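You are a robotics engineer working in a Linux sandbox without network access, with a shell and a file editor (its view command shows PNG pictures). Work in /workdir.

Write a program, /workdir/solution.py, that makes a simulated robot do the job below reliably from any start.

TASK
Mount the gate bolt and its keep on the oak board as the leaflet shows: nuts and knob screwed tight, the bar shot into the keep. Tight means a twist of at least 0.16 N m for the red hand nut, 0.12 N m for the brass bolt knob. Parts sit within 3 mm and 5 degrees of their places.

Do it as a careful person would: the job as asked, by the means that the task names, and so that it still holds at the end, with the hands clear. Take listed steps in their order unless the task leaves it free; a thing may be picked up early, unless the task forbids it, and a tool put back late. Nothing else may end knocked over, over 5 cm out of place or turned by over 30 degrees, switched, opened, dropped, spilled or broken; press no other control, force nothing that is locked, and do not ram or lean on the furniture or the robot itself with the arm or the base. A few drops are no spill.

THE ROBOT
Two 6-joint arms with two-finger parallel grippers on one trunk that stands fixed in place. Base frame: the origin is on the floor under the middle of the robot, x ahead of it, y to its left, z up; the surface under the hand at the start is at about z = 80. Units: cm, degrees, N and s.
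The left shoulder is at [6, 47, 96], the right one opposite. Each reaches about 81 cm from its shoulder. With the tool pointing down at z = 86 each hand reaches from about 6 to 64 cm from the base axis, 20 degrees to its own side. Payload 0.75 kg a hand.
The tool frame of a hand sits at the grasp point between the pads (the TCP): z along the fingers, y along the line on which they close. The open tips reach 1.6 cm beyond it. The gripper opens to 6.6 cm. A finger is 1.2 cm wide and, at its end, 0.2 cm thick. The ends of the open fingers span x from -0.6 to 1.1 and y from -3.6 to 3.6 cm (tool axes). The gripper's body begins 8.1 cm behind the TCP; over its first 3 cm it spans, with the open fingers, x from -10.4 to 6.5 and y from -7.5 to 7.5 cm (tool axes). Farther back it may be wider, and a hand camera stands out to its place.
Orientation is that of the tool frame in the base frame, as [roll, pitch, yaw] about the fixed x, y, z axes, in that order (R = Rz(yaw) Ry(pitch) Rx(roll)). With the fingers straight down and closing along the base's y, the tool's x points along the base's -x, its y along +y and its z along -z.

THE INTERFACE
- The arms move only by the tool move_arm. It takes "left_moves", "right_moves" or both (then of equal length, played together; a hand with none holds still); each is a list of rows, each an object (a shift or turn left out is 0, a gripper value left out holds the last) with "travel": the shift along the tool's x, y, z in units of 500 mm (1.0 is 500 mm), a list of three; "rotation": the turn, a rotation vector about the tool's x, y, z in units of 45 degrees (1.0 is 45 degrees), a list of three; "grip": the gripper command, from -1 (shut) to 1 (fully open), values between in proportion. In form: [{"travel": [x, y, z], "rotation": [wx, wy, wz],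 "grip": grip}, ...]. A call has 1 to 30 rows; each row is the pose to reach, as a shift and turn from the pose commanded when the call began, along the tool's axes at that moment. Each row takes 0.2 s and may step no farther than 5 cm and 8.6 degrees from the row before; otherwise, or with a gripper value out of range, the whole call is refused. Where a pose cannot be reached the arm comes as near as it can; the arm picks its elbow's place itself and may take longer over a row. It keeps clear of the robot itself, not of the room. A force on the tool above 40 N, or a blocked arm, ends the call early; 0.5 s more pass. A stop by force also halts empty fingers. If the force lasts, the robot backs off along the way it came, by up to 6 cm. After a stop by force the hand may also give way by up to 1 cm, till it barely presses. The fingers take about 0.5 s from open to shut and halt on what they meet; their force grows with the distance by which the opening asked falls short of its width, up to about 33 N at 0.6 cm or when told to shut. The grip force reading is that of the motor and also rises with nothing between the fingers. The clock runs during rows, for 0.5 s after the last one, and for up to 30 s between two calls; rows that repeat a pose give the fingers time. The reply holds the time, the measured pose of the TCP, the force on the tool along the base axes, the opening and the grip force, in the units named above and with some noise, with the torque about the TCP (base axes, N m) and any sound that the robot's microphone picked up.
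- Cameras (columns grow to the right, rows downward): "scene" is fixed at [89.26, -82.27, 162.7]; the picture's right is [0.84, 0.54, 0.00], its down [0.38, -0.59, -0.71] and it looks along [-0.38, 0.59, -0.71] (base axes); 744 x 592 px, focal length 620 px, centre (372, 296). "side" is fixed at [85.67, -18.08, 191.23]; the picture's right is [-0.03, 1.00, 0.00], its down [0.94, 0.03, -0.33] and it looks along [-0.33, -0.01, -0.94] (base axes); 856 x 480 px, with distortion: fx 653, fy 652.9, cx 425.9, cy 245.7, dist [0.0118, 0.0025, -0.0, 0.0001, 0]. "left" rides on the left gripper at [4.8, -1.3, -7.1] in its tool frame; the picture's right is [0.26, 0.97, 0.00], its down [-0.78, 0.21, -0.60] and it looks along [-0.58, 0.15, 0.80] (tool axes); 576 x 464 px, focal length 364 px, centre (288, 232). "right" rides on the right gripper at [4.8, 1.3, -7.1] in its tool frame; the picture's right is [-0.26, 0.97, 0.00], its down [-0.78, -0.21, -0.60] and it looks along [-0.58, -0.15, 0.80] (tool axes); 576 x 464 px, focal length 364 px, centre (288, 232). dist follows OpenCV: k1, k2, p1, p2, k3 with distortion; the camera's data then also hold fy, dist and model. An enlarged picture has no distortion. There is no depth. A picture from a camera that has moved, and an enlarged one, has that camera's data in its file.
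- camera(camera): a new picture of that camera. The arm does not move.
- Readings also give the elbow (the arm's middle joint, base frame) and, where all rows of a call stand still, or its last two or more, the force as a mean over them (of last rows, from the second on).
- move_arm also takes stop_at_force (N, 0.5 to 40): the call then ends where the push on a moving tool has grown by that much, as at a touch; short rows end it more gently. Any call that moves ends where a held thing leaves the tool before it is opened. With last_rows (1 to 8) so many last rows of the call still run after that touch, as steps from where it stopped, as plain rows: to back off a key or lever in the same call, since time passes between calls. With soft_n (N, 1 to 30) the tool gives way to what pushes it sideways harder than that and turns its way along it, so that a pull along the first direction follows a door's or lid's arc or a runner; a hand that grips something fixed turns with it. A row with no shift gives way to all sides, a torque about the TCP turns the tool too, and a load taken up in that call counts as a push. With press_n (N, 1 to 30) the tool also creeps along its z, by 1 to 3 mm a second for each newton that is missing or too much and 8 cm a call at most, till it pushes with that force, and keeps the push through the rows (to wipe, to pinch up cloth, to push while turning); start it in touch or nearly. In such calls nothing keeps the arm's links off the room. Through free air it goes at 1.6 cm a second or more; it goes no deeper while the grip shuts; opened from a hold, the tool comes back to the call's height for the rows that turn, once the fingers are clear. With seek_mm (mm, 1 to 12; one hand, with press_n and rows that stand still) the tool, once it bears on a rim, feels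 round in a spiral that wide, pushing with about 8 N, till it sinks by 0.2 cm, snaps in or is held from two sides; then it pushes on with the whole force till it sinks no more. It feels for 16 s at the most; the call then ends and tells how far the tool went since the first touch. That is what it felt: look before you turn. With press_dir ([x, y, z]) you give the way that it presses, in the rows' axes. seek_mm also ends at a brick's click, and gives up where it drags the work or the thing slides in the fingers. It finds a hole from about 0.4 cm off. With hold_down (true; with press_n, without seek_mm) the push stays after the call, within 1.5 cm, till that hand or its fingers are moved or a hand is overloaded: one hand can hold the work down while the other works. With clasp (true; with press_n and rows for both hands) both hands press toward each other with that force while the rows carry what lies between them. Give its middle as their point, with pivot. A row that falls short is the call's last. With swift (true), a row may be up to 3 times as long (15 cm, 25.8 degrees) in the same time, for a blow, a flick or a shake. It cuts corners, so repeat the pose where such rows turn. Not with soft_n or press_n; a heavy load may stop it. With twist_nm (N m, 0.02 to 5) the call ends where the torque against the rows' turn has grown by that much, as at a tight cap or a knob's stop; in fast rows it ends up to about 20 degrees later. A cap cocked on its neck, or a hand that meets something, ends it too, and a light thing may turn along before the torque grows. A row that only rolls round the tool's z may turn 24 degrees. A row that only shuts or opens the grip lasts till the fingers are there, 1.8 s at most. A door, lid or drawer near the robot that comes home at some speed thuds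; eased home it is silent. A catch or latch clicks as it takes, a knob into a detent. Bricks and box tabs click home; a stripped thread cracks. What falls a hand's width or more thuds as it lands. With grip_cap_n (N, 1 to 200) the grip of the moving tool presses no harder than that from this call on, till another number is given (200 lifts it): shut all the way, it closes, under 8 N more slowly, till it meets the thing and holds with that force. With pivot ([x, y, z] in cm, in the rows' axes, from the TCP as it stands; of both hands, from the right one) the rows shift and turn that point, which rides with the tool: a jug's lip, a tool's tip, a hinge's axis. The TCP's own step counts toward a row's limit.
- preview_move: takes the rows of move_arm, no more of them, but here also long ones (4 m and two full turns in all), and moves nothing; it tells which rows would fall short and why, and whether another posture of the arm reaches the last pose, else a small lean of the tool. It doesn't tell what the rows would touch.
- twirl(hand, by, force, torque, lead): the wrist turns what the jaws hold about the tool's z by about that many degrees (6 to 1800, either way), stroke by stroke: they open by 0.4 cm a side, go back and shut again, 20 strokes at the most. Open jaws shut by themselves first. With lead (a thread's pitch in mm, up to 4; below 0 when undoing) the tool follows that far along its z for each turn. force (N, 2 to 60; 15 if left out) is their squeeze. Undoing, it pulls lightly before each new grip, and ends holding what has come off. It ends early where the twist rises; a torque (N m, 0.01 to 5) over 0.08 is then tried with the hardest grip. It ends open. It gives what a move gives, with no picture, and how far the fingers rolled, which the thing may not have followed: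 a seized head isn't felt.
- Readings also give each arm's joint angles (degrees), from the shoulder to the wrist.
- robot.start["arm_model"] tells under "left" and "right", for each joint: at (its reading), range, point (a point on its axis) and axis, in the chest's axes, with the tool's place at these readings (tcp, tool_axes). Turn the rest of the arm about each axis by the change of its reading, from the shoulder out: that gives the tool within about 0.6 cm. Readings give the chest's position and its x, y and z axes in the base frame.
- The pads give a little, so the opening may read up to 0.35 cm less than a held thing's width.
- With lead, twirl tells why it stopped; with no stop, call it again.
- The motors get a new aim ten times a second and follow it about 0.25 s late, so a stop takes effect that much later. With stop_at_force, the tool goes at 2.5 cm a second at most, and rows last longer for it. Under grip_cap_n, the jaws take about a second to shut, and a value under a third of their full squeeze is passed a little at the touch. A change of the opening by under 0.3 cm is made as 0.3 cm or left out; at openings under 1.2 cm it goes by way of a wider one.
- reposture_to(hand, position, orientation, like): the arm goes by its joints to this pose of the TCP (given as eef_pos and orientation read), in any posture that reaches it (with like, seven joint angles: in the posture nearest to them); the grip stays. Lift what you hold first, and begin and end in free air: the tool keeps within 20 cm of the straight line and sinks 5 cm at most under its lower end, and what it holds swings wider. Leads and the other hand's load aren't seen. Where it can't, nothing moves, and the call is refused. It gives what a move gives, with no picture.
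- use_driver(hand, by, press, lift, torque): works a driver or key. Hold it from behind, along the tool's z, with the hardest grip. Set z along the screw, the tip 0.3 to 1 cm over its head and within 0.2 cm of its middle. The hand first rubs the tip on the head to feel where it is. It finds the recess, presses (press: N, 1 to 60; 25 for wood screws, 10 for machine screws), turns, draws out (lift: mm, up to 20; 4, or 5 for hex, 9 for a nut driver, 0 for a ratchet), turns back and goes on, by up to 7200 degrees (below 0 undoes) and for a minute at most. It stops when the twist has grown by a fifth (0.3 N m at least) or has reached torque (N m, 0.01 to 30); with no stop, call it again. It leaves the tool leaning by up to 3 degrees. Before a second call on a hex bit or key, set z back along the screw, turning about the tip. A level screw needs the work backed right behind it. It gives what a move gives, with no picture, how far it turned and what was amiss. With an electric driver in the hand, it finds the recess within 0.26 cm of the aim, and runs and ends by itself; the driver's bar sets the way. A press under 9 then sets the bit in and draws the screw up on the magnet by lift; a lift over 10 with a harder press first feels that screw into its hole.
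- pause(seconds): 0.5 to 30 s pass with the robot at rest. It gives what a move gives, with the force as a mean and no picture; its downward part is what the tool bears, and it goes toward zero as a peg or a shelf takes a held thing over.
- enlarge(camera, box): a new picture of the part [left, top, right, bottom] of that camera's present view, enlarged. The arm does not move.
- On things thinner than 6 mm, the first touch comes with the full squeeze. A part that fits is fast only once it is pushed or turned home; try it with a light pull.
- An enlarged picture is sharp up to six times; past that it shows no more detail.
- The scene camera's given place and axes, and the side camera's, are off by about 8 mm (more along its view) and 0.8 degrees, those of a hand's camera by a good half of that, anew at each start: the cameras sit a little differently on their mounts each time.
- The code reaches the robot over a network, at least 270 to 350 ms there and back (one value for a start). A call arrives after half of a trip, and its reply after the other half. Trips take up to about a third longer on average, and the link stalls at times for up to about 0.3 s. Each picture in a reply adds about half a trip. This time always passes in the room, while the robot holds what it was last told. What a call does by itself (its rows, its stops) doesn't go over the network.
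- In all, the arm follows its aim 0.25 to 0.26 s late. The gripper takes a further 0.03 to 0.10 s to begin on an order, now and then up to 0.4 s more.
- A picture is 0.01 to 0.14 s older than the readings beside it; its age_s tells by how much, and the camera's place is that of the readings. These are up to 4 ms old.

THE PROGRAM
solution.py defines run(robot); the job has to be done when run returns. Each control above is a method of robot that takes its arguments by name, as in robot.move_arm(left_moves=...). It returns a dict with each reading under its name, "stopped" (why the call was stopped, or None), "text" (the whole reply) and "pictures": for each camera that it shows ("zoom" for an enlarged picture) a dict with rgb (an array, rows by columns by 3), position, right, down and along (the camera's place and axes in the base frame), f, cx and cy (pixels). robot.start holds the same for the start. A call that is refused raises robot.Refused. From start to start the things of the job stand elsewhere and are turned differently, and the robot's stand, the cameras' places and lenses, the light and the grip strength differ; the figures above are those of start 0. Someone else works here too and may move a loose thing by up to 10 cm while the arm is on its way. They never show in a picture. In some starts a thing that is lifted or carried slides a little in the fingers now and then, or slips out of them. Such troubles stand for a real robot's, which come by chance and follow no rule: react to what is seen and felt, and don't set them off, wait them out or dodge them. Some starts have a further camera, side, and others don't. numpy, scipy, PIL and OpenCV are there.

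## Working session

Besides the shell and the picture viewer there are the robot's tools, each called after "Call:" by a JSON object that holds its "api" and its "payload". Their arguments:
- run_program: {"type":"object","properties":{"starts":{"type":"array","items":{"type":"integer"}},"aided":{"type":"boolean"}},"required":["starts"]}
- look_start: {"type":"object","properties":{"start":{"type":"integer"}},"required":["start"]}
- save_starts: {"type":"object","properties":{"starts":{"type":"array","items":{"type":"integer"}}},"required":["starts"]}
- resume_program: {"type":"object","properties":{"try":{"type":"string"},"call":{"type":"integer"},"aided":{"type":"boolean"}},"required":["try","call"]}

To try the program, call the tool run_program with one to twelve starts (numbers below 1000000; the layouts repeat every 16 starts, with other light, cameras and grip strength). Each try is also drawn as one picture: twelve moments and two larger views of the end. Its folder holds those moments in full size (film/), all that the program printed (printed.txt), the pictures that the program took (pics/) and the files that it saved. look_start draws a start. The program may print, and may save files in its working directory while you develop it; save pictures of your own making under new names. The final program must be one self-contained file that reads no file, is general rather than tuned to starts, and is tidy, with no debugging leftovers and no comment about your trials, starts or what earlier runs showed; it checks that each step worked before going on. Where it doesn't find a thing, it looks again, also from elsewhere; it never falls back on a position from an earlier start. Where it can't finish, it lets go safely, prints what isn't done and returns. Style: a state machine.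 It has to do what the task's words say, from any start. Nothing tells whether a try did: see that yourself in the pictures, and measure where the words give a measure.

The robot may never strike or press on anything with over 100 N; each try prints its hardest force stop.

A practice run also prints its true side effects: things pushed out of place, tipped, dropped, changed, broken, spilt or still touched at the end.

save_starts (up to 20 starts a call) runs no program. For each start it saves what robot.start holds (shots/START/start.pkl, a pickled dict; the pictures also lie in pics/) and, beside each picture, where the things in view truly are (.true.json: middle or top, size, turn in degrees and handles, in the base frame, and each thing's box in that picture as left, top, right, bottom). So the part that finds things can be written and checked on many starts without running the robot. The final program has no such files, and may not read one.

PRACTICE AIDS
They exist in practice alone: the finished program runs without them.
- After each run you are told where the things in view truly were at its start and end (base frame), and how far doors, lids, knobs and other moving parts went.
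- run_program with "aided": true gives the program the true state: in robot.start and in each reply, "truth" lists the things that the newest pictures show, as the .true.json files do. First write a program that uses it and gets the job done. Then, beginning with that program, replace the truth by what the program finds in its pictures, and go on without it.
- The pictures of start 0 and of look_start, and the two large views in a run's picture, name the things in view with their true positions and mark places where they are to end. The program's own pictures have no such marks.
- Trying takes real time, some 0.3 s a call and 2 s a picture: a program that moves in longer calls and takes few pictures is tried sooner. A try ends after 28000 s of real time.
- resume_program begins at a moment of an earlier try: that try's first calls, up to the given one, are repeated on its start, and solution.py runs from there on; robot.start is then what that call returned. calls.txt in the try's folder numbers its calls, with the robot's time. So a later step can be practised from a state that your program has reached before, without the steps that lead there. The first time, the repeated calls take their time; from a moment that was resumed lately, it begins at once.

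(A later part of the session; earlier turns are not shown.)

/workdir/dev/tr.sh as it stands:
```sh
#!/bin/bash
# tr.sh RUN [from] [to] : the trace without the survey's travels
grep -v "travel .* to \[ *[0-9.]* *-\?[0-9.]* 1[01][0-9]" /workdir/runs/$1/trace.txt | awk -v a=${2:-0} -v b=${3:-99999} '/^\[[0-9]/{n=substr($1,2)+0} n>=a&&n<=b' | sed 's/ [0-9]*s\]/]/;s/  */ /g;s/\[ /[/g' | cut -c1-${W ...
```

```bash
cd /workdir; cat dev/src/80_job.py
```

```text
# ---------------------------------------------------------------- the job

class State(Enum):
    CALIBRATE = auto()
    SURVEY = auto()
    REVIEW = auto()
    PLAN = auto()
    HAUL = auto()
    PICK = auto()
    RELAY = auto()
    HAND_OVER = auto()
    SEAT = auto()
    CHECK = auto()
    SCREW = auto()
    TIGHTEN = auto()
    INSERT = auto()
    SHOOT = auto()
    LOOSEN = auto()
    INSPECT = auto()
    SLIDE = auto()
    RECOVER = auto()
    GIVE_UP = auto()
    DONE = auto()


def around(xy, radius, heights):
    return np.array([[xy[0] + x, xy[1] + y, z] for x in (-radius, radius) for y in (-radius, radius) for z in heights])


GUIDE_MARKS = np.vstack([around((REAR_GUIDE + 0.5, 0), 1.0, (SHEET, GUIDE_TOP)), around((REAR_GUIDE + 1, 0), 3, [0])])


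class Job:
    """Each state is a method of the same name that returns the next state."""

    SETBACKS = 7  # allowed for each step
    RUNNING_GRIP = 22.0

    def __init__(self, robot):
        self.bench = Bench()
        self.hands = Hands(robot, self.bench)
        self.state, self.todo, self.step = State.CALIBRATE, list(STEPS), STEPS[0]
        self.arm = self.choice = None
        self.doubted = None  # the present part at a pose on the oak board where it may have been left
        self.surveys = self.setbacks = self.plans = self.strokes = self.hauls = self.jams = self.inspections = 0

    @property
    def troubles(self):
        return Setback, self.hands.robot.Refused, np.linalg.LinAlgError

    def advance(self):
        try:
            self.state = getattr(self, self.state.name.lower())()
        except self.troubles as setback:
            print(f"{self.step.name}, {self.state.name.lower()}: {setback}")
            self.setbacks += 1
            self.state = State.RECOVER if self.setbacks <= self.SETBACKS else State.GIVE_UP

    def planner(self, step=None):
        return Planner(self.bench, self.hands.arms, step or self.step)

    def finish_step(self):
        print(f"{self.step.name}: done")
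        self.todo.remove(self.step)
        self.setbacks = self.plans = self.strokes = self.hauls = self.jams = 0
        self.doubted = None
        return State.PLAN

    def doubt(self, why):
        """The present part no longer counts as mounted, until a look from elsewhere shows that it is."""
        self.doubted = self.bench.mounted.pop(self.step.name)
        raise Setback(f"the {self.step.kind.name} {why}")

    def marks(self):
        """Points on the oak board that show where the present part has to go."""
        kind, place = self.step.kind, self.step.place
        if kind is BAR:
            return GUIDE_MARKS
        if kind is KNOB:
            return around(self.bench.mounted["bar"].T[:2, 3], 0.6, [BAR_Z + 0.65])
        studs = {PLATE: STUDS[:2], KEEP: [STUDS[2], (KEEP_X, 2)], NUT: [place[:2, 3]]}[kind]
        return np.vstack([around(xy, 0.35, (SHEET, STUD_TOP)) for xy in studs])

    def calibrate(self):
        return self.survey(calibrate=True)

    def survey(self, calibrate=False):
        calibrate = calibrate or any(arm.mount is arm.given_mount for arm in self.hands.arms)
        self.surveys += 1
        views, matches = self.hands.look_round(self.surveys - 1, calibrate)
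        if matches < 40 and not self.bench.oak:
            raise Setback("too little of the table is seen to check the arms against")
        missed = self.bench.survey(views, [step.kind for step in self.todo if step.name not in self.bench.mounted])
        if OAK in missed:
            raise Setback("the oak board is not found")
        return State.REVIEW if self.doubted and self.step.name not in self.bench.mounted else State.PLAN

    def review(self):
        """Looks closely whether the present part is on the oak board after all."""
        step, bench, part = self.step, self.bench, self.doubted
        self.hands.hover(self.arm, part.corners, 90 * (self.setbacks % 3 - 1))
        if not self.is_in_place(part):
            return State.PLAN
        bench.mounted[step.name], self.doubted = part, None
        bench.loose = [thing for thing in bench.loose if thing.kind is not step.kind
                       or thing.kind is NUT and np.linalg.norm(thing.middle - bench.on_oak(step.name).middle) > 2]
        return self.finish_step() if step.kind in (PLATE, KEEP) else State.PLAN

    def plan(self):
        self.step, self.plans = (self.todo or STEPS[-1:])[0], self.plans + 1
        if self.plans > 14:
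            self.plans = 0
            raise Setback("no headway")
        self.choice = self.hauls < 2 and PLATE.name in self.bench.mounted and self.better_berth()
        if self.choice:
            return State.HAUL
        if not self.todo:
            return State.INSPECT
        if self.step.name in self.bench.mounted:
            return State.SHOOT if self.step.kind is BAR else State.SCREW
        things = [thing for thing in self.bench.loose if thing.kind is self.step.kind]
        self.choice = self.planner().fetch(things)
        if not self.choice:
            raise Setback(f"the {self.step.kind.name} is {'out of reach' if things else 'not found'}")
        self.arm = self.choice.arm
        return State.PICK

    def better_berth(self):
        """How to haul the oak board to a much better place, or None. Screwing makes it creep from its first place,
        and even there it may stand too far off, or too near the leaflet, for a hand to screw."""
        bench, was = self.bench, self.bench.oak.T

        def cost(T):
            bench.oak.T = T
            try:
                return bench.misplacement() + (self.planner().screwing() if self.todo else 0)
            finally:
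                bench.oak.T = was

        limit = cost(was) - (2.4 if self.todo else 3.4)
        ways = [0 * X] + [way * rot(yaw * Z)[0] for way in (1.5, 2.5) for yaw in range(0, 360, 45)]
        berths = [shift(way) @ flat(bench.home, was) for way in ways if np.linalg.norm(way) < limit]
        picks = (self.planner(STEPS[0]).hauling(T) for T in sorted(berths, key=cost) if cost(T) < limit)
        return next(filter(None, picks), None)

    def haul(self):
        """Draws the oak board to the chosen place by the plate's rear guide."""
        oak, hands, pick = self.bench.oak, self.hands, self.choice
        arm, hold = pick.arm, STEPS[0].place @ pick.T
        self.hauls += 1
        hands.park(hands.other(arm))
        arm.jaws(arm.WIDEST)
        hands.travel(arm, oak.T @ hold @ shift(0, 0, -4))
        hands.sight_oak(arm, GUIDE_MARKS)
        arm.jaws(pick.grip.opening)
        hands.close_in(arm, oak.T @ hold, pick.grip)
        hold, way = inv(oak.T) @ arm.T, (pick.spot - oak.T)[:3, 3] * [1, 1, 0]
        goal = arm.within_reach(flat(pick.spot, oak.T) @ hold)
        for _ in range(2):  # the board's friction holds the soft arm back, so it is then aimed beyond its goal
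            arm.slide_to(goal, 0.3, learn=False)
            short = arm.miss(goal, PAD)[:3] * [1, 1, 0]
            goal = arm.within_reach(shift(np.clip(short, -2, 2)) @ goal)
        arm.slide_to(shift(-0.15 * unit(way)) @ arm.T, 0.3, learn=False)  # so that the arm does not spring on
        oak.T = flat(arm.T @ inv(hold), oak.T)
        hands.let_go(arm)
        arm.jaws(arm.WIDEST)
        hands.sight_oak(arm, GUIDE_MARKS)
        return State.PLAN

    def pick(self):
        arm, pick, thing, kind = self.arm, self.choice, self.choice.thing, self.step.kind
        self.hands.park(self.hands.other(arm))
        self.hands.travel(arm, thing.T @ pick.T @ shift(0, 0, -HOVER))
        view, planned = arm.look(thing.corners, 2.5), thing.T @ pick.T
        ground = shift(*thing.middle[:2], max(TABLE, thing.corners[:, 2].min() - 0.4))
        T, share = recognise(kind, [thing.T] + [ground @ rest for rest in kind.rests if kind is NUT], view)
        if kind in (PLATE, KEEP) and share < 0.66:
            flipped, its_share = recognise(kind, [T @ FLIP], view)
            T, share = (flipped, its_share) if its_share > max(0.7, share + 0.15) else (T, share)
        if share < 0.85 * kind.sure:
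            self.bench.refuted.append(thing)
            raise Setback(f"the {kind.name} is not where it was")
        thing.T = self.bench.rested(kind, alike(kind, T, thing.T), view)
        if kind is BAR and hole_depth(thing.T, [view]) < UNSEEN:
            thing.T = hole_up(thing.T, [view])
        change = difference(thing.T @ pick.T @ shift(PAD), planned @ shift(PAD))
        if np.linalg.norm(change[:3]) > 1.2 or np.linalg.norm(change[3:]) > 7:
            return State.PLAN
        arm.jaws(pick.grip.opening)
        self.hands.grasp(arm, thing, pick, view, lying=True)
        self.bench.loose.remove(thing)
        arm.slide_to(shift(0, 0, HOVER / 2) @ arm.T, 0.8)
        self.hands.sight_held(arm)
        self.doubted = None
        if pick.spot is not None:
            return State.RELAY
        return State.HAND_OVER if pick.grip.use == GIVE else State.INSERT if kind is BAR else State.SEAT

    def relay(self):
        self.hands.set_down(self.arm, self.choice.spot)
        return State.PLAN

    def offer(self, giver, taker):
        """Holds the part out to the other hand, which looks at it; returns it, the way to take it and the picture."""
        kind = self.step.kind
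        _, meeting = self.planner().meeting(giver, inv(giver.held.T), giver.grip.opening)
        if not meeting:
            raise Setback("the hands cannot meet")
        place, take = meeting
        self.hands.park(taker)
        self.hands.travel(giver, place @ inv(giver.held.T))
        self.hands.sight_held(giver)
        thing = Thing(kind, giver.load)
        self.hands.travel(taker, thing.T @ take.T @ shift(0, 0, -HOVER))
        view = taker.look(thing.corners, 2.0)
        T, share = recognise(as_offered(kind), [thing.T], view)
        if share < 0.7 * kind.sure:
            raise Setback(f"the {kind.name} is not seen in the other hand")
        thing.T = alike(kind, T, thing.T)
        return thing, take, view

    def hand_over(self):
        giver, taker, kind = self.arm, self.hands.other(self.arm), self.step.kind
        faces = [giver.held.T @ turn(roll * X) for roll in ((0, 180, 90, -90) if kind is BAR else (0,))]
        for giver.held.T in [T for T in faces if kind is not BAR or T[2, 2] > -0.5]:
            thing, take, view = self.offer(giver, taker)
            if kind is not BAR or hole_depth(thing.T, [view]) >= UNSEEN:
                break
        else:
            raise Setback("the bar's hole is not seen")
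        taker.jaws(take.grip.opening)
        self.hands.grasp(taker, thing, take, view, lying=False)
        self.hands.let_go(giver, 1.8, HOVER)
        self.hands.park(giver)
        self.hands.sight_held(taker)
        self.arm = taker
        return State.INSERT if kind is BAR else State.SEAT

    def place_of(self, step):
        """Where a part belongs on the oak board, as the parts under it really lie."""
        return shift(*self.bench.mounted["bar"].T[:2, 3], step.place[2, 3]) if step.kind is KNOB else step.place

    def arc(self, arm, grip=None):
        first, last = self.planner().arc(arm, grip or SCREWING[self.step.kind])
        if first - last < 30:
            raise Setback("there is no room to turn the hand")
        return first, last

    def first_stroke(self, arm):
        """The spin at which the held part meets its place, and by how much it is then screwed."""
        G = inv(arm.held.T)
        if not self.step.thread:
            return self.planner().mounting(arm, G, arm.grip.opening)[1], 0
        if angle(G[:3, 2], -Z) > 22:
            raise Setback(f"the {self.step.kind.name} has tipped in the fingers")
        first, last = self.arc(arm, replace(arm.grip, T=G))
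        stroke = min(first - last - 8, 360 if angle(G[:3, 2], -Z) < 4 else 110)
        return turn((first + last + stroke) / 2 * Z), stroke

    def seat(self):
        arm, step, bench, hands = self.arm, self.step, self.bench, self.hands
        depth = step.entry - step.thread if step.thread else 0.5
        for aside in (0 * X, 0 * X, 0.15 * X, -0.15 * X, 0.15 * Y, -0.15 * Y):
            spin, stroke = self.first_stroke(arm)
            T = bench.oak.T @ self.place_of(step) @ spin @ inv(arm.held.T)
            hands.travel(arm, hands.vantage(arm, T, apply(bench.oak.T, self.marks())))
            views = hands.sight_oak(arm, self.marks())
            if step.kind is KNOB:
                bench.refit("bar", views, (0.3, 0.05, 0.01, 0.01, 0.01, 0.2), CLOSE_SPANS[1:])
            hands.sight_marks(views, self.marks())
            arm.slide_to(bench.oak.T @ self.place_of(step) @ shift(0, 0, step.entry + 0.8) @ spin @ inv(arm.held.T))
            hands.sight_held(arm)
            hands.sight_marks(hands.glance(arm, self.marks()), self.marks())
            goal = bench.oak.T @ self.place_of(step) @ shift(aside) @ spin
            self.doubted = Thing(step.kind, self.place_of(step) @ shift(0, 0, max(0, step.thread - PITCH)))
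            past = hands.lower(arm, goal, step.entry, depth)
            if self.start_thread(goal, past - depth, stroke) if stroke else past > 0.2 and hands.is_down(arm, goal):
                break
            arm.slide_to(shift(0, 0, goal[2, 3] + step.entry + 1 - arm.load[2, 3]) @ arm.T, 0.5, learn=False)
        else:
            raise Setback(f"the {step.kind.name} does not go on")
        if step.thread:
            bench.mounted[step.name], self.doubted, arm.held = self.doubted, None, None
            if angle(arm.T[:3, 2], -Z) > 4:
                hands.let_go(arm)
            return State.SCREW
        hands.let_go(arm, 1.0)
        return State.CHECK

    def start_thread(self, goal, deeper, stroke):
        """Turns the held part if it stands where its thread begins, or that much deeper; true if the thread took."""
        arm, T = self.arm, self.arm.load
        if not -0.3 < deeper < 0.4 or np.linalg.norm((T - goal)[:2, 3]) > 0.4 or angle(T[:3, 2], Z) > 9:
            return False
        self.hands.wind(arm, pose(swing(T[:3, 2], Z) @ T[:3, :3], T[:3, 3]), stroke, 2.5)
        return self.hands.is_fast(arm, self.marks())

    def is_in_place(self, part):
        """Whether the hand's camera shows the present part as it is meant to be on the oak board."""
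        step, bench, kind = self.step, self.bench, self.step.kind
        found = bench.mounted[step.name] = Thing(kind, part.T)
        sigma = (0.1, 0.1, 0.3, 0.5, 0.5, 0.01) if step.thread else (0.3, 0.3, 0.5, 3, 3, 2)
        try:
            views = self.hands.sight_oak(self.arm, part.corners, step.name)
            self.hands.sight_marks(views, self.marks(), step.name)
            share = bench.refit(step.name, views, sigma, CLOSE_SPANS)
        finally:
            del bench.mounted[step.name]
        if kind not in (PLATE, KEEP):
            part.T = found.T if share > 0.5 else part.T
            return share > 0.5
        off = difference(found.T, part.T)
        return share > 0.42 and np.linalg.norm(off[:3]) < 0.45 and np.linalg.norm(off[3:]) < 5
< truncated lines 317-332 >
...return bench.oak.T @ shift(part.T[:3, 3]) @ turn(spin * Z)

        far = np.linalg.norm(arm.miss(place() @ grip.T, PAD)[:3]) > 1.5
        arm.held = None
        arm.jaws(grip.opening)
        arm.realign()
        if far:
            hands.travel(arm, place() @ grip.T @ shift(0, 0, -3))
        else:
            arm.roll(arm.joints_for(place() @ grip.T)[5] - arm.q[5])
        views = hands.sight_oak(arm, part.corners, step.name)
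        if bench.refit(step.name, views, (0.1, 0.1, 0.3, 0.5, 0.5, 0.01), CLOSE_SPANS[1:]) < 0.8 * step.kind.sure:
            self.doubt("is not seen on its thread")
        if step.kind is KNOB:
            bench.mounted["bar"].T = shift(part.T[0, 3], 0, BAR_Z)
        if not far and np.linalg.norm(arm.miss(place() @ grip.T, PAD)[:2]) > 1.0:
            hands.back_off(arm, 4.0)
            return self.regrip(spin, force)
        try:
            hands.close_in(arm, place() @ grip.T, grip, force)
        except Setback:
            self.doubt("is not felt on its thread")
        return place()

    def choose_screwing_arm(self):
        """Goes on with the hand that still holds the part, or else with the one that can turn it farthest."""
        if self.arm.opening:
            arcs = [(self.planner().arc(arm, SCREWING[self.step.kind]), arm) for arm in self.hands.arms]
            self.arm = max(arcs, key=lambda found: found[0][0] - found[0][1] + 60 * (found[1] is self.arm))[1]
            self.hands.park(self.hands.other(self.arm))

    def screw(self):
        step = self.step
        self.choose_screwing_arm()
        first, last = self.arc(self.arm)
        T = self.regrip(first, self.RUNNING_GRIP)
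        self.strokes += (first - last) / 360
        if self.strokes > step.thread / PITCH + 5:
            self.strokes = 0
            raise Setback(f"the {step.kind.name} does not get tight")
        tight = self.hands.wind(self.arm, T, first - last - 5, 1.5)
        part = self.bench.mounted[step.name]
        part.T = shift(0, 0, 0 if tight else -PITCH * (first - last) / 360) @ part.T
        if not tight:
            return State.SCREW
        self.hands.let_go(self.arm)
        return State.TIGHTEN

    def tighten(self):
        step, arm = self.step, self.arm
        first, last = self.arc(arm)
        T, turned = self.regrip(first, 200), 0
        while arm.twist < step.torque:
            turned += 2.5 if arm.twist > 0.06 else 5
            if turned > min(45, first - last):
                return State.SCREW
            arm.follow([arm.joints_for(T @ shift(0, 0, -0.1) @ turn(-turned * Z) @ SCREWING[step.kind].T)], False, 4.0)
        height = self.bench.mounted[step.name].T[2, 3] - step.place[2, 3]
        self.hands.let_go(arm)
        if height > 0.75 * step.thread and self.setbacks < 3:
            raise Setback(f"the {step.kind.name} is tight but stands {height:.1f} cm too high")
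        self.bench.mounted[step.name].T = self.place_of(step)
        return self.finish_step()

    def channel(self, x):
        """The bar's pose in the guides with its middle at x on the oak board. Once through the rear guide its
        nose is kept down on the plate, where it cannot miss the next one's height."""
        through = ramp(x, GATES[0] + 2, GATES[1] - 2)
        nose = self.bench.on_oak("bolt plate").T @ shift(x + 8.5 - PLATE_X, 0, BAR_Z + 0.08 * (1 - through))
        return nose @ turn(0.8 * through * Y) @ shift(-8.5, 0, 0)

    def bar_x(self, arm):
        return (inv(self.bench.oak.T) @ arm.load)[0, 3]

    def feed(self, arm, gate):
        """Takes the held bar's nose into a guide; if it pushes the board along instead, it is aimed otherwise."""
        nose = apply(arm.held.T, 8.5 * X)
        first = gate == GATES[0]
        aims = [shift(aside) for aside in (0 * Y, 0 * Y, 0.25 * Z, 0.25 * Y, -0.25 * Y, -0.25 * Z)] if first else [
            turn(tilt) for tilt in (0 * Y, 0.8 * Y, 0.5 * Y + 1.6 * Z, 0.5 * Y - 1.6 * Z)]
        for aim in aims:
            arm.slide_to(self.channel(gate - 0.6) @ aim @ inv(arm.held.T), 0.5, learn=first)
            self.hands.watch_bar(arm)
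            T, along = self.channel(gate - 0.3) @ aim @ inv(arm.held.T), self.bench.oak.T[:3, 0]
            arm.settle(T, nose, along, 0.06 if first else 0.12, 0.25)
            T = shift(1.4 * along) @ T
            arm.slide_to(T, 0.2, learn=False)
            short = arm.miss(T, PAD)[:3] @ along
            if short > 0.2:
                arm.slide_to(shift(min(short, 0.8) * along) @ T, 0.2, learn=False)
            self.hands.watch_bar(arm)
            if self.bar_x(arm) > gate + 0.7:
                return
        arm.slide_to(self.channel(gate - 1.5) @ inv(arm.held.T), 0.5)
        raise Setback("the bar does not go into the guide")

    def glide(self, arm, end):
        """Slides the held bar along its guides; false if it takes the board with it instead."""
        for x in np.linspace(self.bar_x(arm), end, 2 + int(max(0, end - self.bar_x(arm)) / 2.5))[1:]:
            arm.slide_to(self.channel(x) @ inv(arm.held.T), 0.4, learn=False)
            self.hands.watch_bar(arm)
            if self.bar_x(arm) < x - 1:
                return False
        return True

    def push(self, arm):
        """Slides the held bar on as far as the hand can go with it."""
        self.hands.choose_watcher(arm)
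        end = self.planner().farthest(arm, inv(arm.held.T), arm.grip.width, self.bar_x(arm))
        for gate in GATES[GATES + 0.7 > self.bar_x(arm)]:
            if end < gate + 1.1:
                end = min(end, gate - 0.5)
                break
            if self.bar_x(arm) < gate - 3.5 and not self.glide(arm, gate - 2.5):
                return
            self.feed(arm, gate)
        self.glide(arm, end)

    def insert(self):
        arm, bench, hands = self.arm, self.bench, self.hands
        arm.held.T = alike(BAR, arm.held.T, inv(arm.grip.T))
        T = self.channel(BAR_BALANCED - 1) @ inv(arm.held.T)
        hands.travel(arm, hands.vantage(arm, T, apply(bench.oak.T, self.marks()), (4.5, 6)))
        hands.sight_oak(arm, self.marks())
        arm.slide_to(arm.within_reach(shift(0, 0, 3.5) @ self.channel(BAR_START - 0.8) @ inv(arm.held.T)))
        hands.sight_held(arm)
        arm.slide_to(self.channel(BAR_START - 0.8) @ inv(arm.held.T), 0.8)
        hands.sight_held(arm)
        try:
            self.push(arm)
            if self.bar_x(arm) < BAR_HELD:
                raise Setback("the hand cannot take the bar far enough")
        except Setback:
            self.withdraw(arm)
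            raise
        bench.mounted["bar"] = Thing(BAR, bar_at_rest(self.bar_x(arm)))
        hands.let_go(arm)
        return State.SHOOT

    def withdraw(self, arm):
        """Draws the bar back out of the guide. Unless it is seen to come out, it counts as being in there."""
        bench, x = self.bench, self.bar_x(arm)
        bench.mounted["bar"] = Thing(BAR, bar_at_rest(x))
        if arm.width > 0.5:
            arm.slide_to(shift(min(0, BAR_START - 1 - x) * bench.oak.T[:3, 0]) @ arm.T, 0.4)
            self.hands.sight_oak(arm, self.marks(), "bar")
        if self.bar_x(arm) < GATES[0]:
            del bench.mounted["bar"]

    def refit_bar(self, views):
        """Measures where the bar lies in the guides; returns how far along the oak board its middle is."""
        bar, sigma = self.bench.mounted["bar"], (0.5, 0.1, 0.1, 0.1, 2, 1)
        if bar.T[0, 3] > GATES[1] + 0.7:
            bar.T, sigma = shift(bar.T[0, 3], 0, BAR_Z), (0.5, 0.05, 0.01, 0.01, 0.01, 0.3)
        if self.bench.refit("bar", views, sigma, (0.8,) + CLOSE_SPANS) < 0.8 * BAR.sure:
            self.doubt("is not seen in the guides")
        return bar.T[0, 3]

    def sight_bar(self, arm):
        points = apply(self.bench.mounted["bar"].T, [[-8.5, 0, 0], [1, 0, 0]])
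        return self.refit_bar(self.hands.sight_oak(arm, points, "bar"))

    def shoot(self):
        bench, hands, bar = self.bench, self.hands, self.bench.mounted["bar"]
        self.strokes += 1
        if self.strokes > 7:
            self.strokes = 0
            raise Setback("the bar does not go home")
        x = bar.T[0, 3]
        pick = self.planner().pushing(BAR_ENDS, x) if x < GATES[2] - 1.7 else None
        pick = pick or self.planner().pushing(BAR_NUDGES, x)
        if not pick:
            raise Setback("the bar's end is out of reach")
        arm, grip = pick.arm, pick.grip
        self.arm = arm
        hands.park(hands.other(arm))
        arm.jaws(arm.WIDEST)
        hands.travel(arm, bench.on_oak("bar").T @ grip.T @ shift(0, 0, -3.5))
        x = self.sight_bar(arm)
        if x < BAR_X - 0.5:
            T = bench.on_oak("bar").T
            arm.jaws(grip.opening)
            if grip.width:
                hands.close_in(arm, T @ grip.T, grip)
                T = flat(T, bench.oak.T @ shift(0, 0, BAR_Z)) if bar.T[0, 3] > REAR_GUIDE else T
                arm.held, arm.grip = Thing(BAR, gripped(BAR, inv(arm.T) @ T)), grip
                self.push(arm)
                bar.T = bar_at_rest(self.bar_x(arm))
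                hands.let_go(arm)
            else:
                P = placed(grip.T, hand_balls(0.0, arm.sign, FINE))
                slack = -8.5 - P[np.abs(P[:, 2]) < 0.55, 0].max()
                arm.slide_to(T @ shift(slack - 0.5, 0, 0) @ grip.T, 0.8)
                arm.settle(T @ shift(slack - 0.4, 0, 0) @ grip.T, PAD, T[:3, 0], 0.08)
                way = min(BAR_X + 0.1, max(bar.T[0, 3], GATES[2]) + 1.8) - bar.T[0, 3]
                arm.slide_to(T @ shift(slack + way, 0, 0) @ grip.T, 0.25)
                bar.T = shift((inv(bench.oak.T) @ arm.T @ inv(grip.T))[0, 3] - slack, 0, BAR_Z)
                arm.slide_to(shift(-0.5 * T[:3, 0]) @ arm.T)
                arm.jaws(arm.WIDEST)
                hands.back_off(arm, 3.5)
            self.sight_bar(arm)
        if bar.T[0, 3] > BAR_X - 0.55:
            return self.finish_step()
        jammed = GATES[2] - 0.4 < bar.T[0, 3] < x + 0.25
        self.jams += int(jammed)
        return State.GIVE_UP if self.jams > 10 else State.LOOSEN if jammed and self.jams > 1 else State.SHOOT

    def loosen(self):
        """Slackens the next nut, the keep's first, so that the bar can draw the keep and the plate into line.
        It is tightened again once the bar is home."""
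        self.step, self.strokes = NUT_STEPS[(1 - self.jams) % 3], 0
        if self.step not in self.todo:
            self.todo.insert(1, self.step)
        self.choose_screwing_arm()
        arm, (first, last) = self.arm, self.arc(self.arm)
        T = self.regrip(last + 5, 200)
        for turned in np.arange(5, min(60, first - last), 5):
            arm.follow([arm.joints_for(T @ shift(0, 0, -0.1) @ turn(turned * Z) @ SCREWING[NUT].T)], False, 4.0)
            if arm.twist < (-0.5 if turned < 35 else -0.17):
                raise Setback("the nut does not come loose")
        self.hands.let_go(arm)
        return State.PLAN

    def inspect(self):
        """Looks the finished work over, and goes back to what is not in its place."""
        arm, bench, hands = self.arm, self.bench, self.hands
        self.inspections += 1
        points = np.vstack([thing.corners for thing in bench.mounted.values()])
        hands.hover(arm, points)
        views = hands.sight_oak(arm, points, "bar")
        hands.sight_marks(views, points, "bar")
        for step in (step for step in STEPS if step.kind is not BAR):
            if bench.refit(step.name, views, (0.2, 0.1, 0.03, 0.3, 0.3, 0.5), CLOSE_SPANS) < 0.8 * step.kind.sure:
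                print(f"{step.name}: not plainly seen in the last look")
        off = bench.mounted["knob"].T[0, 3] - BAR_X
        bench.mounted["bar"].T = shift(BAR_X + off, 0, BAR_Z)
        if abs(off) > 0.1 and self.inspections < 5:
            return State.SLIDE
        if abs(off) > 0.3:
            print(f"not done: the bar is {abs(off):.1f} cm from its place")
        for arm in hands.arms:
            hands.park(arm)
        return State.DONE

    def slide(self):
        """Moves the bar to its place by its knob."""
        arm, bench = self.arm, self.bench
        off = bench.mounted["bar"].T[0, 3] - BAR_X
        self.regrip(np.mean(self.arc(arm)), self.RUNNING_GRIP)
        goal = shift(-off * bench.oak.T[:3, 0]) @ arm.T
        arm.slide_to(goal, 0.2, learn=False)
        arm.settle(goal, PAD, within=0.06)
        for name in ("bar", "knob"):
            bench.mounted[name].T = shift(-off, 0, 0) @ bench.mounted[name].T
        self.hands.let_go(arm)
        return State.INSPECT

    def carries(self, arm):
        """Whether the hand holds a part that is surely free of the oak board."""
        if not arm.held or arm.width < 0.5 or self.step.name in self.bench.mounted:
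            return False
        threading = self.step.thread and self.doubted
        return not threading or np.linalg.norm((self.bench.oak.T @ self.doubted.T - arm.load)[:3, 3]) > 0.45

    def free_hands(self):
        """Gets both hands clear of the work, and sets down what they hold."""
        for arm in self.hands.arms:
            if not self.carries(arm):
                self.hands.let_go(arm, 1.0 * (arm.opening < 0.1), 4.0 * (arm.T[2, 3] < TABLE + 20))
        for arm in self.hands.arms:
            if arm.held:
                self.hands.park(self.hands.other(arm))
                arm.slide_to(shift(0, 0, 2) @ arm.T)
                self.hands.set_down(arm, self.spare_spot(arm))
                self.doubted = None

    def spare_spot(self, arm):
        """Where the held part can be laid down: as it lay before, or else with the hand pointing down."""
        taken, first = self.choice.thing, self.choice.thing.T @ self.choice.T
        upright = shift(taken.middle) @ DOWN @ turn(-40 * (taken.kind is KNOB) * Y)  # the knob cannot stand on its tip
        for grip in (replace(arm.grip, T=inv(arm.held.T)), arm.grip):
            thing = Thing(taken.kind, (upright if grip.use == MOUNT else first) @ inv(grip.T))
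            thing.T = shift(0, 0, taken.corners[:, 2].min() - thing.corners[:, 2].min()) @ thing.T
            pick = self.planner().relay(thing, [Pick(arm, thing, np.eye(4), grip)], self.hands.room(arm), False)[1]
            if pick:
                return pick.spot @ grip.T @ arm.held.T
        return first @ arm.held.T

    def recover(self):
        self.free_hands()
        self.todo[:0] = [step for step in STEPS if step not in self.todo and step.name not in self.bench.mounted]
        return State.SURVEY

    def give_up(self):
        try:
            self.free_hands()
            for arm in self.hands.arms:
                self.hands.park(arm)
        except self.troubles as setback:
            print(f"could not clear the hands: {setback}")
        print("not done:", ", ".join(step.name for step in self.todo) or "the last look over the work")
        return State.DONE


def run(robot):
    job = Job(robot)
    while job.state is not State.DONE:
        job.advance()
```

```bash
cd /workdir; cat dev/st.sh dev/t.sh; cat dev/ovs.py | head -40; ls runs/047_start85 runs/047_start85/ov | head -80
```

```text
#!/bin/bash
grep "=====\|PRINT" /workdir/runs/$1/trace.txt | grep -v "= SCREW\|= PLAN\|: done" | sed 's/===== //g; s/ cpu [0-9]*//g;s/PRINT/!!/;s/; the commanded.*//' | tr '\n' ';'; echo
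#!/bin/bash
/workdir/dev/tr.sh $1 $2 $3 | grep -v "${4:-NOTHING}" | cut -c1-220 | sed -E 's/ z\[-?0\. -?0\. 1\. ?\]//g; s/share //g'
import sys,cv2,numpy as np
# ovs.py RUN name[:0] ... : the zoomed half (or :0 the first half) of these overlays
t=[];run=sys.argv[1]
for a in sys.argv[2:]:
    if a.startswith('0') and '_start' in a:run=a;continue
    n,*k=a.split(':');c,*r=n.split('_');im=cv2.imread(f'/workdir/runs/{run}/ov/{int(c):04d}_{r[0]}.jpg')
    im=(im[:,:480] if k else im[:,-480:])[40:440].copy();cv2.putText(im,a,(4,22),0,.6,(255,255,255),2);t.append(im)
n=4 if len(t)>6 else 3
while len(t)%n:t.append(0*t[0])
im=np.vstack([np.hstack(t[i:i+n]) for i in range(0,len(t),n)]);cv2.imwrite('/tmp/a.png',cv2.resize(im,None,fx=.8,fy=.8,interpolation=cv2.INTER_AREA) if n==4 else im)
runs/047_start85:
calls.txt
dump
film
film.png
lead.txt
moves.txt
ov
pics
printed.txt
snap
solution.py
trace.txt

runs/047_start85/ov:
0050_first.jpg
0060_grasp.jpg
0062_held.jpg
0064_held.jpg
0071_first.jpg
0073_first.jpg
0080_grasp.jpg
0082_held.jpg
0085_marks.jpg
0085_oak.jpg
0087_held.jpg
0089_marks.jpg
0095_held.jpg
0097_held.jpg
0101_marks.jpg
0101_oak.jpg
0101_refit.jpg
0103_first.jpg
0112_grasp.jpg
0114_held.jpg
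```

```bash
cd /workdir; cp -r dev/src dev/src_047b; dev/st.sh 047_start85; dev/t.sh 047_start85 100 165 | head -70; ls runs/047_start85/pics | sed -n 1,200p | tr '\n' ' ' | cut -c1-1500; ls runs/047_start85/snap runs/047_start85/dump | head -40
```

```text
[0 0s] CALIBRATE bolt plate;[48 77s] PICK bolt plate;[62 131s] RELAY bolt plate;[68 144s] PICK bolt plate;[71 155s] PICK bolt plate;[82 173s] SEAT bolt plate;[99 199s] CHECK bolt plate;[101 199s] PICK keep;[114 220s] SEAT keep;[115 224s] !! keep, seat: the right arm stopped in row 5 (right hand): the held thing left the tool;[115 224s] RECOVER keep;[119 230s] SURVEY keep;[161 305s] !! keep, plan: the keep is not found;[161 305s] RECOVER keep;[165 341s] SURVEY keep;[205 408s] !! keep, plan: the keep is not found;[205 408s] RECOVER keep;[209 444s] SURVEY keep;[249 515s] !! keep, plan: the keep is not found;[249 515s] RECOVER keep;[253 550s] SURVEY keep;[293 617s] !! keep, plan: the keep is not found;[293 617s] RECOVER keep;[297 653s] SURVEY keep;[337 721s] !! keep, plan: the keep is not found;[337 721s] RECOVER keep;[341 756s] SURVEY keep;[381 824s] !! keep, plan: the keep is not found;[381 824s] RECOVER keep;[385 860s] SURVEY keep;[425 931s] !! keep, plan: the keep is not found;[425 931s] GIVE_UP keep;[429 966s] !! not done: keep, nut 1, nut 2, nut 3, bar, knob;
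[101] sight_oak 0.73 d[0.06 0.03 -0.03] [0.09 -0.3 -0.12] [40.11 -30.63 83.55] yaw-89.7
[101] sight_marks 0.73 [-0. 0.] -0.00 | 0.78 [-0.02 0. ] -0.16
[101] refit bolt plate 0.82 d[-0.04 0.05 -0.03] [0.4 -0.62 0.24] [-2.04 0.05 -0.03] z[-0.01 -0.01 1. ] yaw0.2
[101] is_in_place True
[101] PRINT bolt plate: done
[101] ===== PLAN bolt plate cpu 38
[101] better_berth None
[101] fetch right mount cost 0.1 thing [42.08 -11.51 80.81] yaw128.4 spot None
[101] ===== PICK keep cpu 38
[102] travel right to [41.87 -11.24 89.51] lean 0 miss [0.14 -0.06 0.3 ] q [45. 34. 71. -0. 74. -83.]
[103] identify keep 0.76 d[0.06 0.08 0.18] [-0.81 -0.83 0.17]
[109] settle 0.089 miss [0.08 0.02 0.29 0.32 -0.32 0.02]
[112] close_in miss [0.01 -0.02 -0.15 -0.07 -0.12 -0.39] w1.92
[112] grasp 0.70 d[0.01 0.01 -0.04] [0.34 0.97 0.11] w1.92
[114] sight_held 0.72 d[0.14 -0.01 -0.02] [-0.03 -0.7 -0.03] w1.92 nominal [0.21 -0.01 2.87]
[114] ===== SEAT keep cpu 39
[115] STOP stopped in row 5 (right hand): the held thing left the tool; the commanded pose is now the measured one
[115] travel right to [36.11 -34.57 89.44] lean 1 miss [-5.17 -16.13 -3.85] q [39. 21. 85. -0. 73. -80.]
[115] PRINT keep, seat: the right arm stopped in row 5 (right hand): the held thing left the tool; the commanded pose is now the measured one
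[115] ===== RECOVER keep cpu 39
[119] ===== SURVEY keep cpu 39
[161] measure_joints 372 [array([-0.2 , -0.02, 0.24, -1.32, 0.23, -3.7 ]), array([-0.77, -0.34, 0.08, 2.67, -1.38, 1.05])]
[161] survey missed ['keep'] oak [40.21 -30.48 83.62] z[0.01 0. 1. ] yaw-90.3 
 nut [50.13 -12.01 79.94] yaw0.0 
 nut [42.37 -2.43 80.81] yaw-0.0 
 nut [49.33 -5.59 79.96] yaw0.0 
 bar [28.68 9.01 81.53] z[-0.03 0.08 1. ] yaw108.9 
 knob [28.14 -18.37 81.2 ] z[-0.18 -0.98 -0.01] yaw79.4
[161] ===== PLAN keep cpu 73
[161] better_berth None
[161] fetch None
[161] PRINT keep, plan: the keep is not found
[161] ===== RECOVER keep cpu 73
[165] ===== SURVEY keep cpu 73
000_left.json 000_left.png 000_right.json 000_right.png 000_scene.json 000_scene.png 000_side.json 000_side.png 005_right.json 005_right.png 008_right.json 008_right.png 011_right.json 011_right.png 014_right.json 014_right.png 016_right.json 016_right.png 017_right.json 017_right.png 020_right.json 020_right.png 022_right.json 022_right.png 025_right.json 025_right.png 027_right.json 027_right.png 031_left.json 031_left.png 034_left.json 034_left.png 037_left.json 037_left.png 040_left.json 040_left.png 042_left.json 042_left.png 043_left.json 043_left.png 046_left.json 046_left.png 048_left.json 048_left.png 051_left.json 051_left.png 053_left.json 053_left.png 056_left.json 056_left.png 058_left.json 058_left.png 063_zoom.json 063_zoom.png 066_zoom.json 066_zoom.png 077_zoom.json 077_zoom.png 080_zoom.json 080_zoom.png 089_zoom.json 089_zoom.png 091_zoom.json 091_zoom.png 094_zoom.json 094_zoom.png 102_zoom.json 102_zoom.png 104_right.json 104_right.png 105_zoom.json 105_zoom.png 107_zoom.json 107_zoom.png 108_right.json 108_right.png 109_zoom.json 109_zoom.png 116_zoom.json 116_zoom.png 119_zoom.json 119_zoom.png 122_right.json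 122_right.png 123_zoom.json 123_zoom.png 126_zoom.json 126_zoom.png 129_zoom.json 129_zoom.png 138_zoom.json 138_zoom.png 150_right.json 150_right.png 152_right.json 152_right.png 154_right.json 154_right.png 156_right.json 156_right.png 159_right.json 159_right.png 161_right.json 161_right.png 163_right.json 163_right.png 165_right.json 165_right.
runs/047_start85/dump:
101.pkl
85.pkl

runs/047_start85/snap:
101.pkl.gz
114.pkl.gz
115.pkl.gz
119.pkl.gz
161.pkl.gz
165.pkl.gz
205.pkl.gz
209.pkl.gz
249.pkl.gz
253.pkl.gz
293.pkl.gz
297.pkl.gz
337.pkl.gz
341.pkl.gz
381.pkl.gz
385.pkl.gz
425.pkl.gz
48.pkl.gz
62.pkl.gz
68.pkl.gz
71.pkl.gz
82.pkl.gz
99.pkl.gz
```

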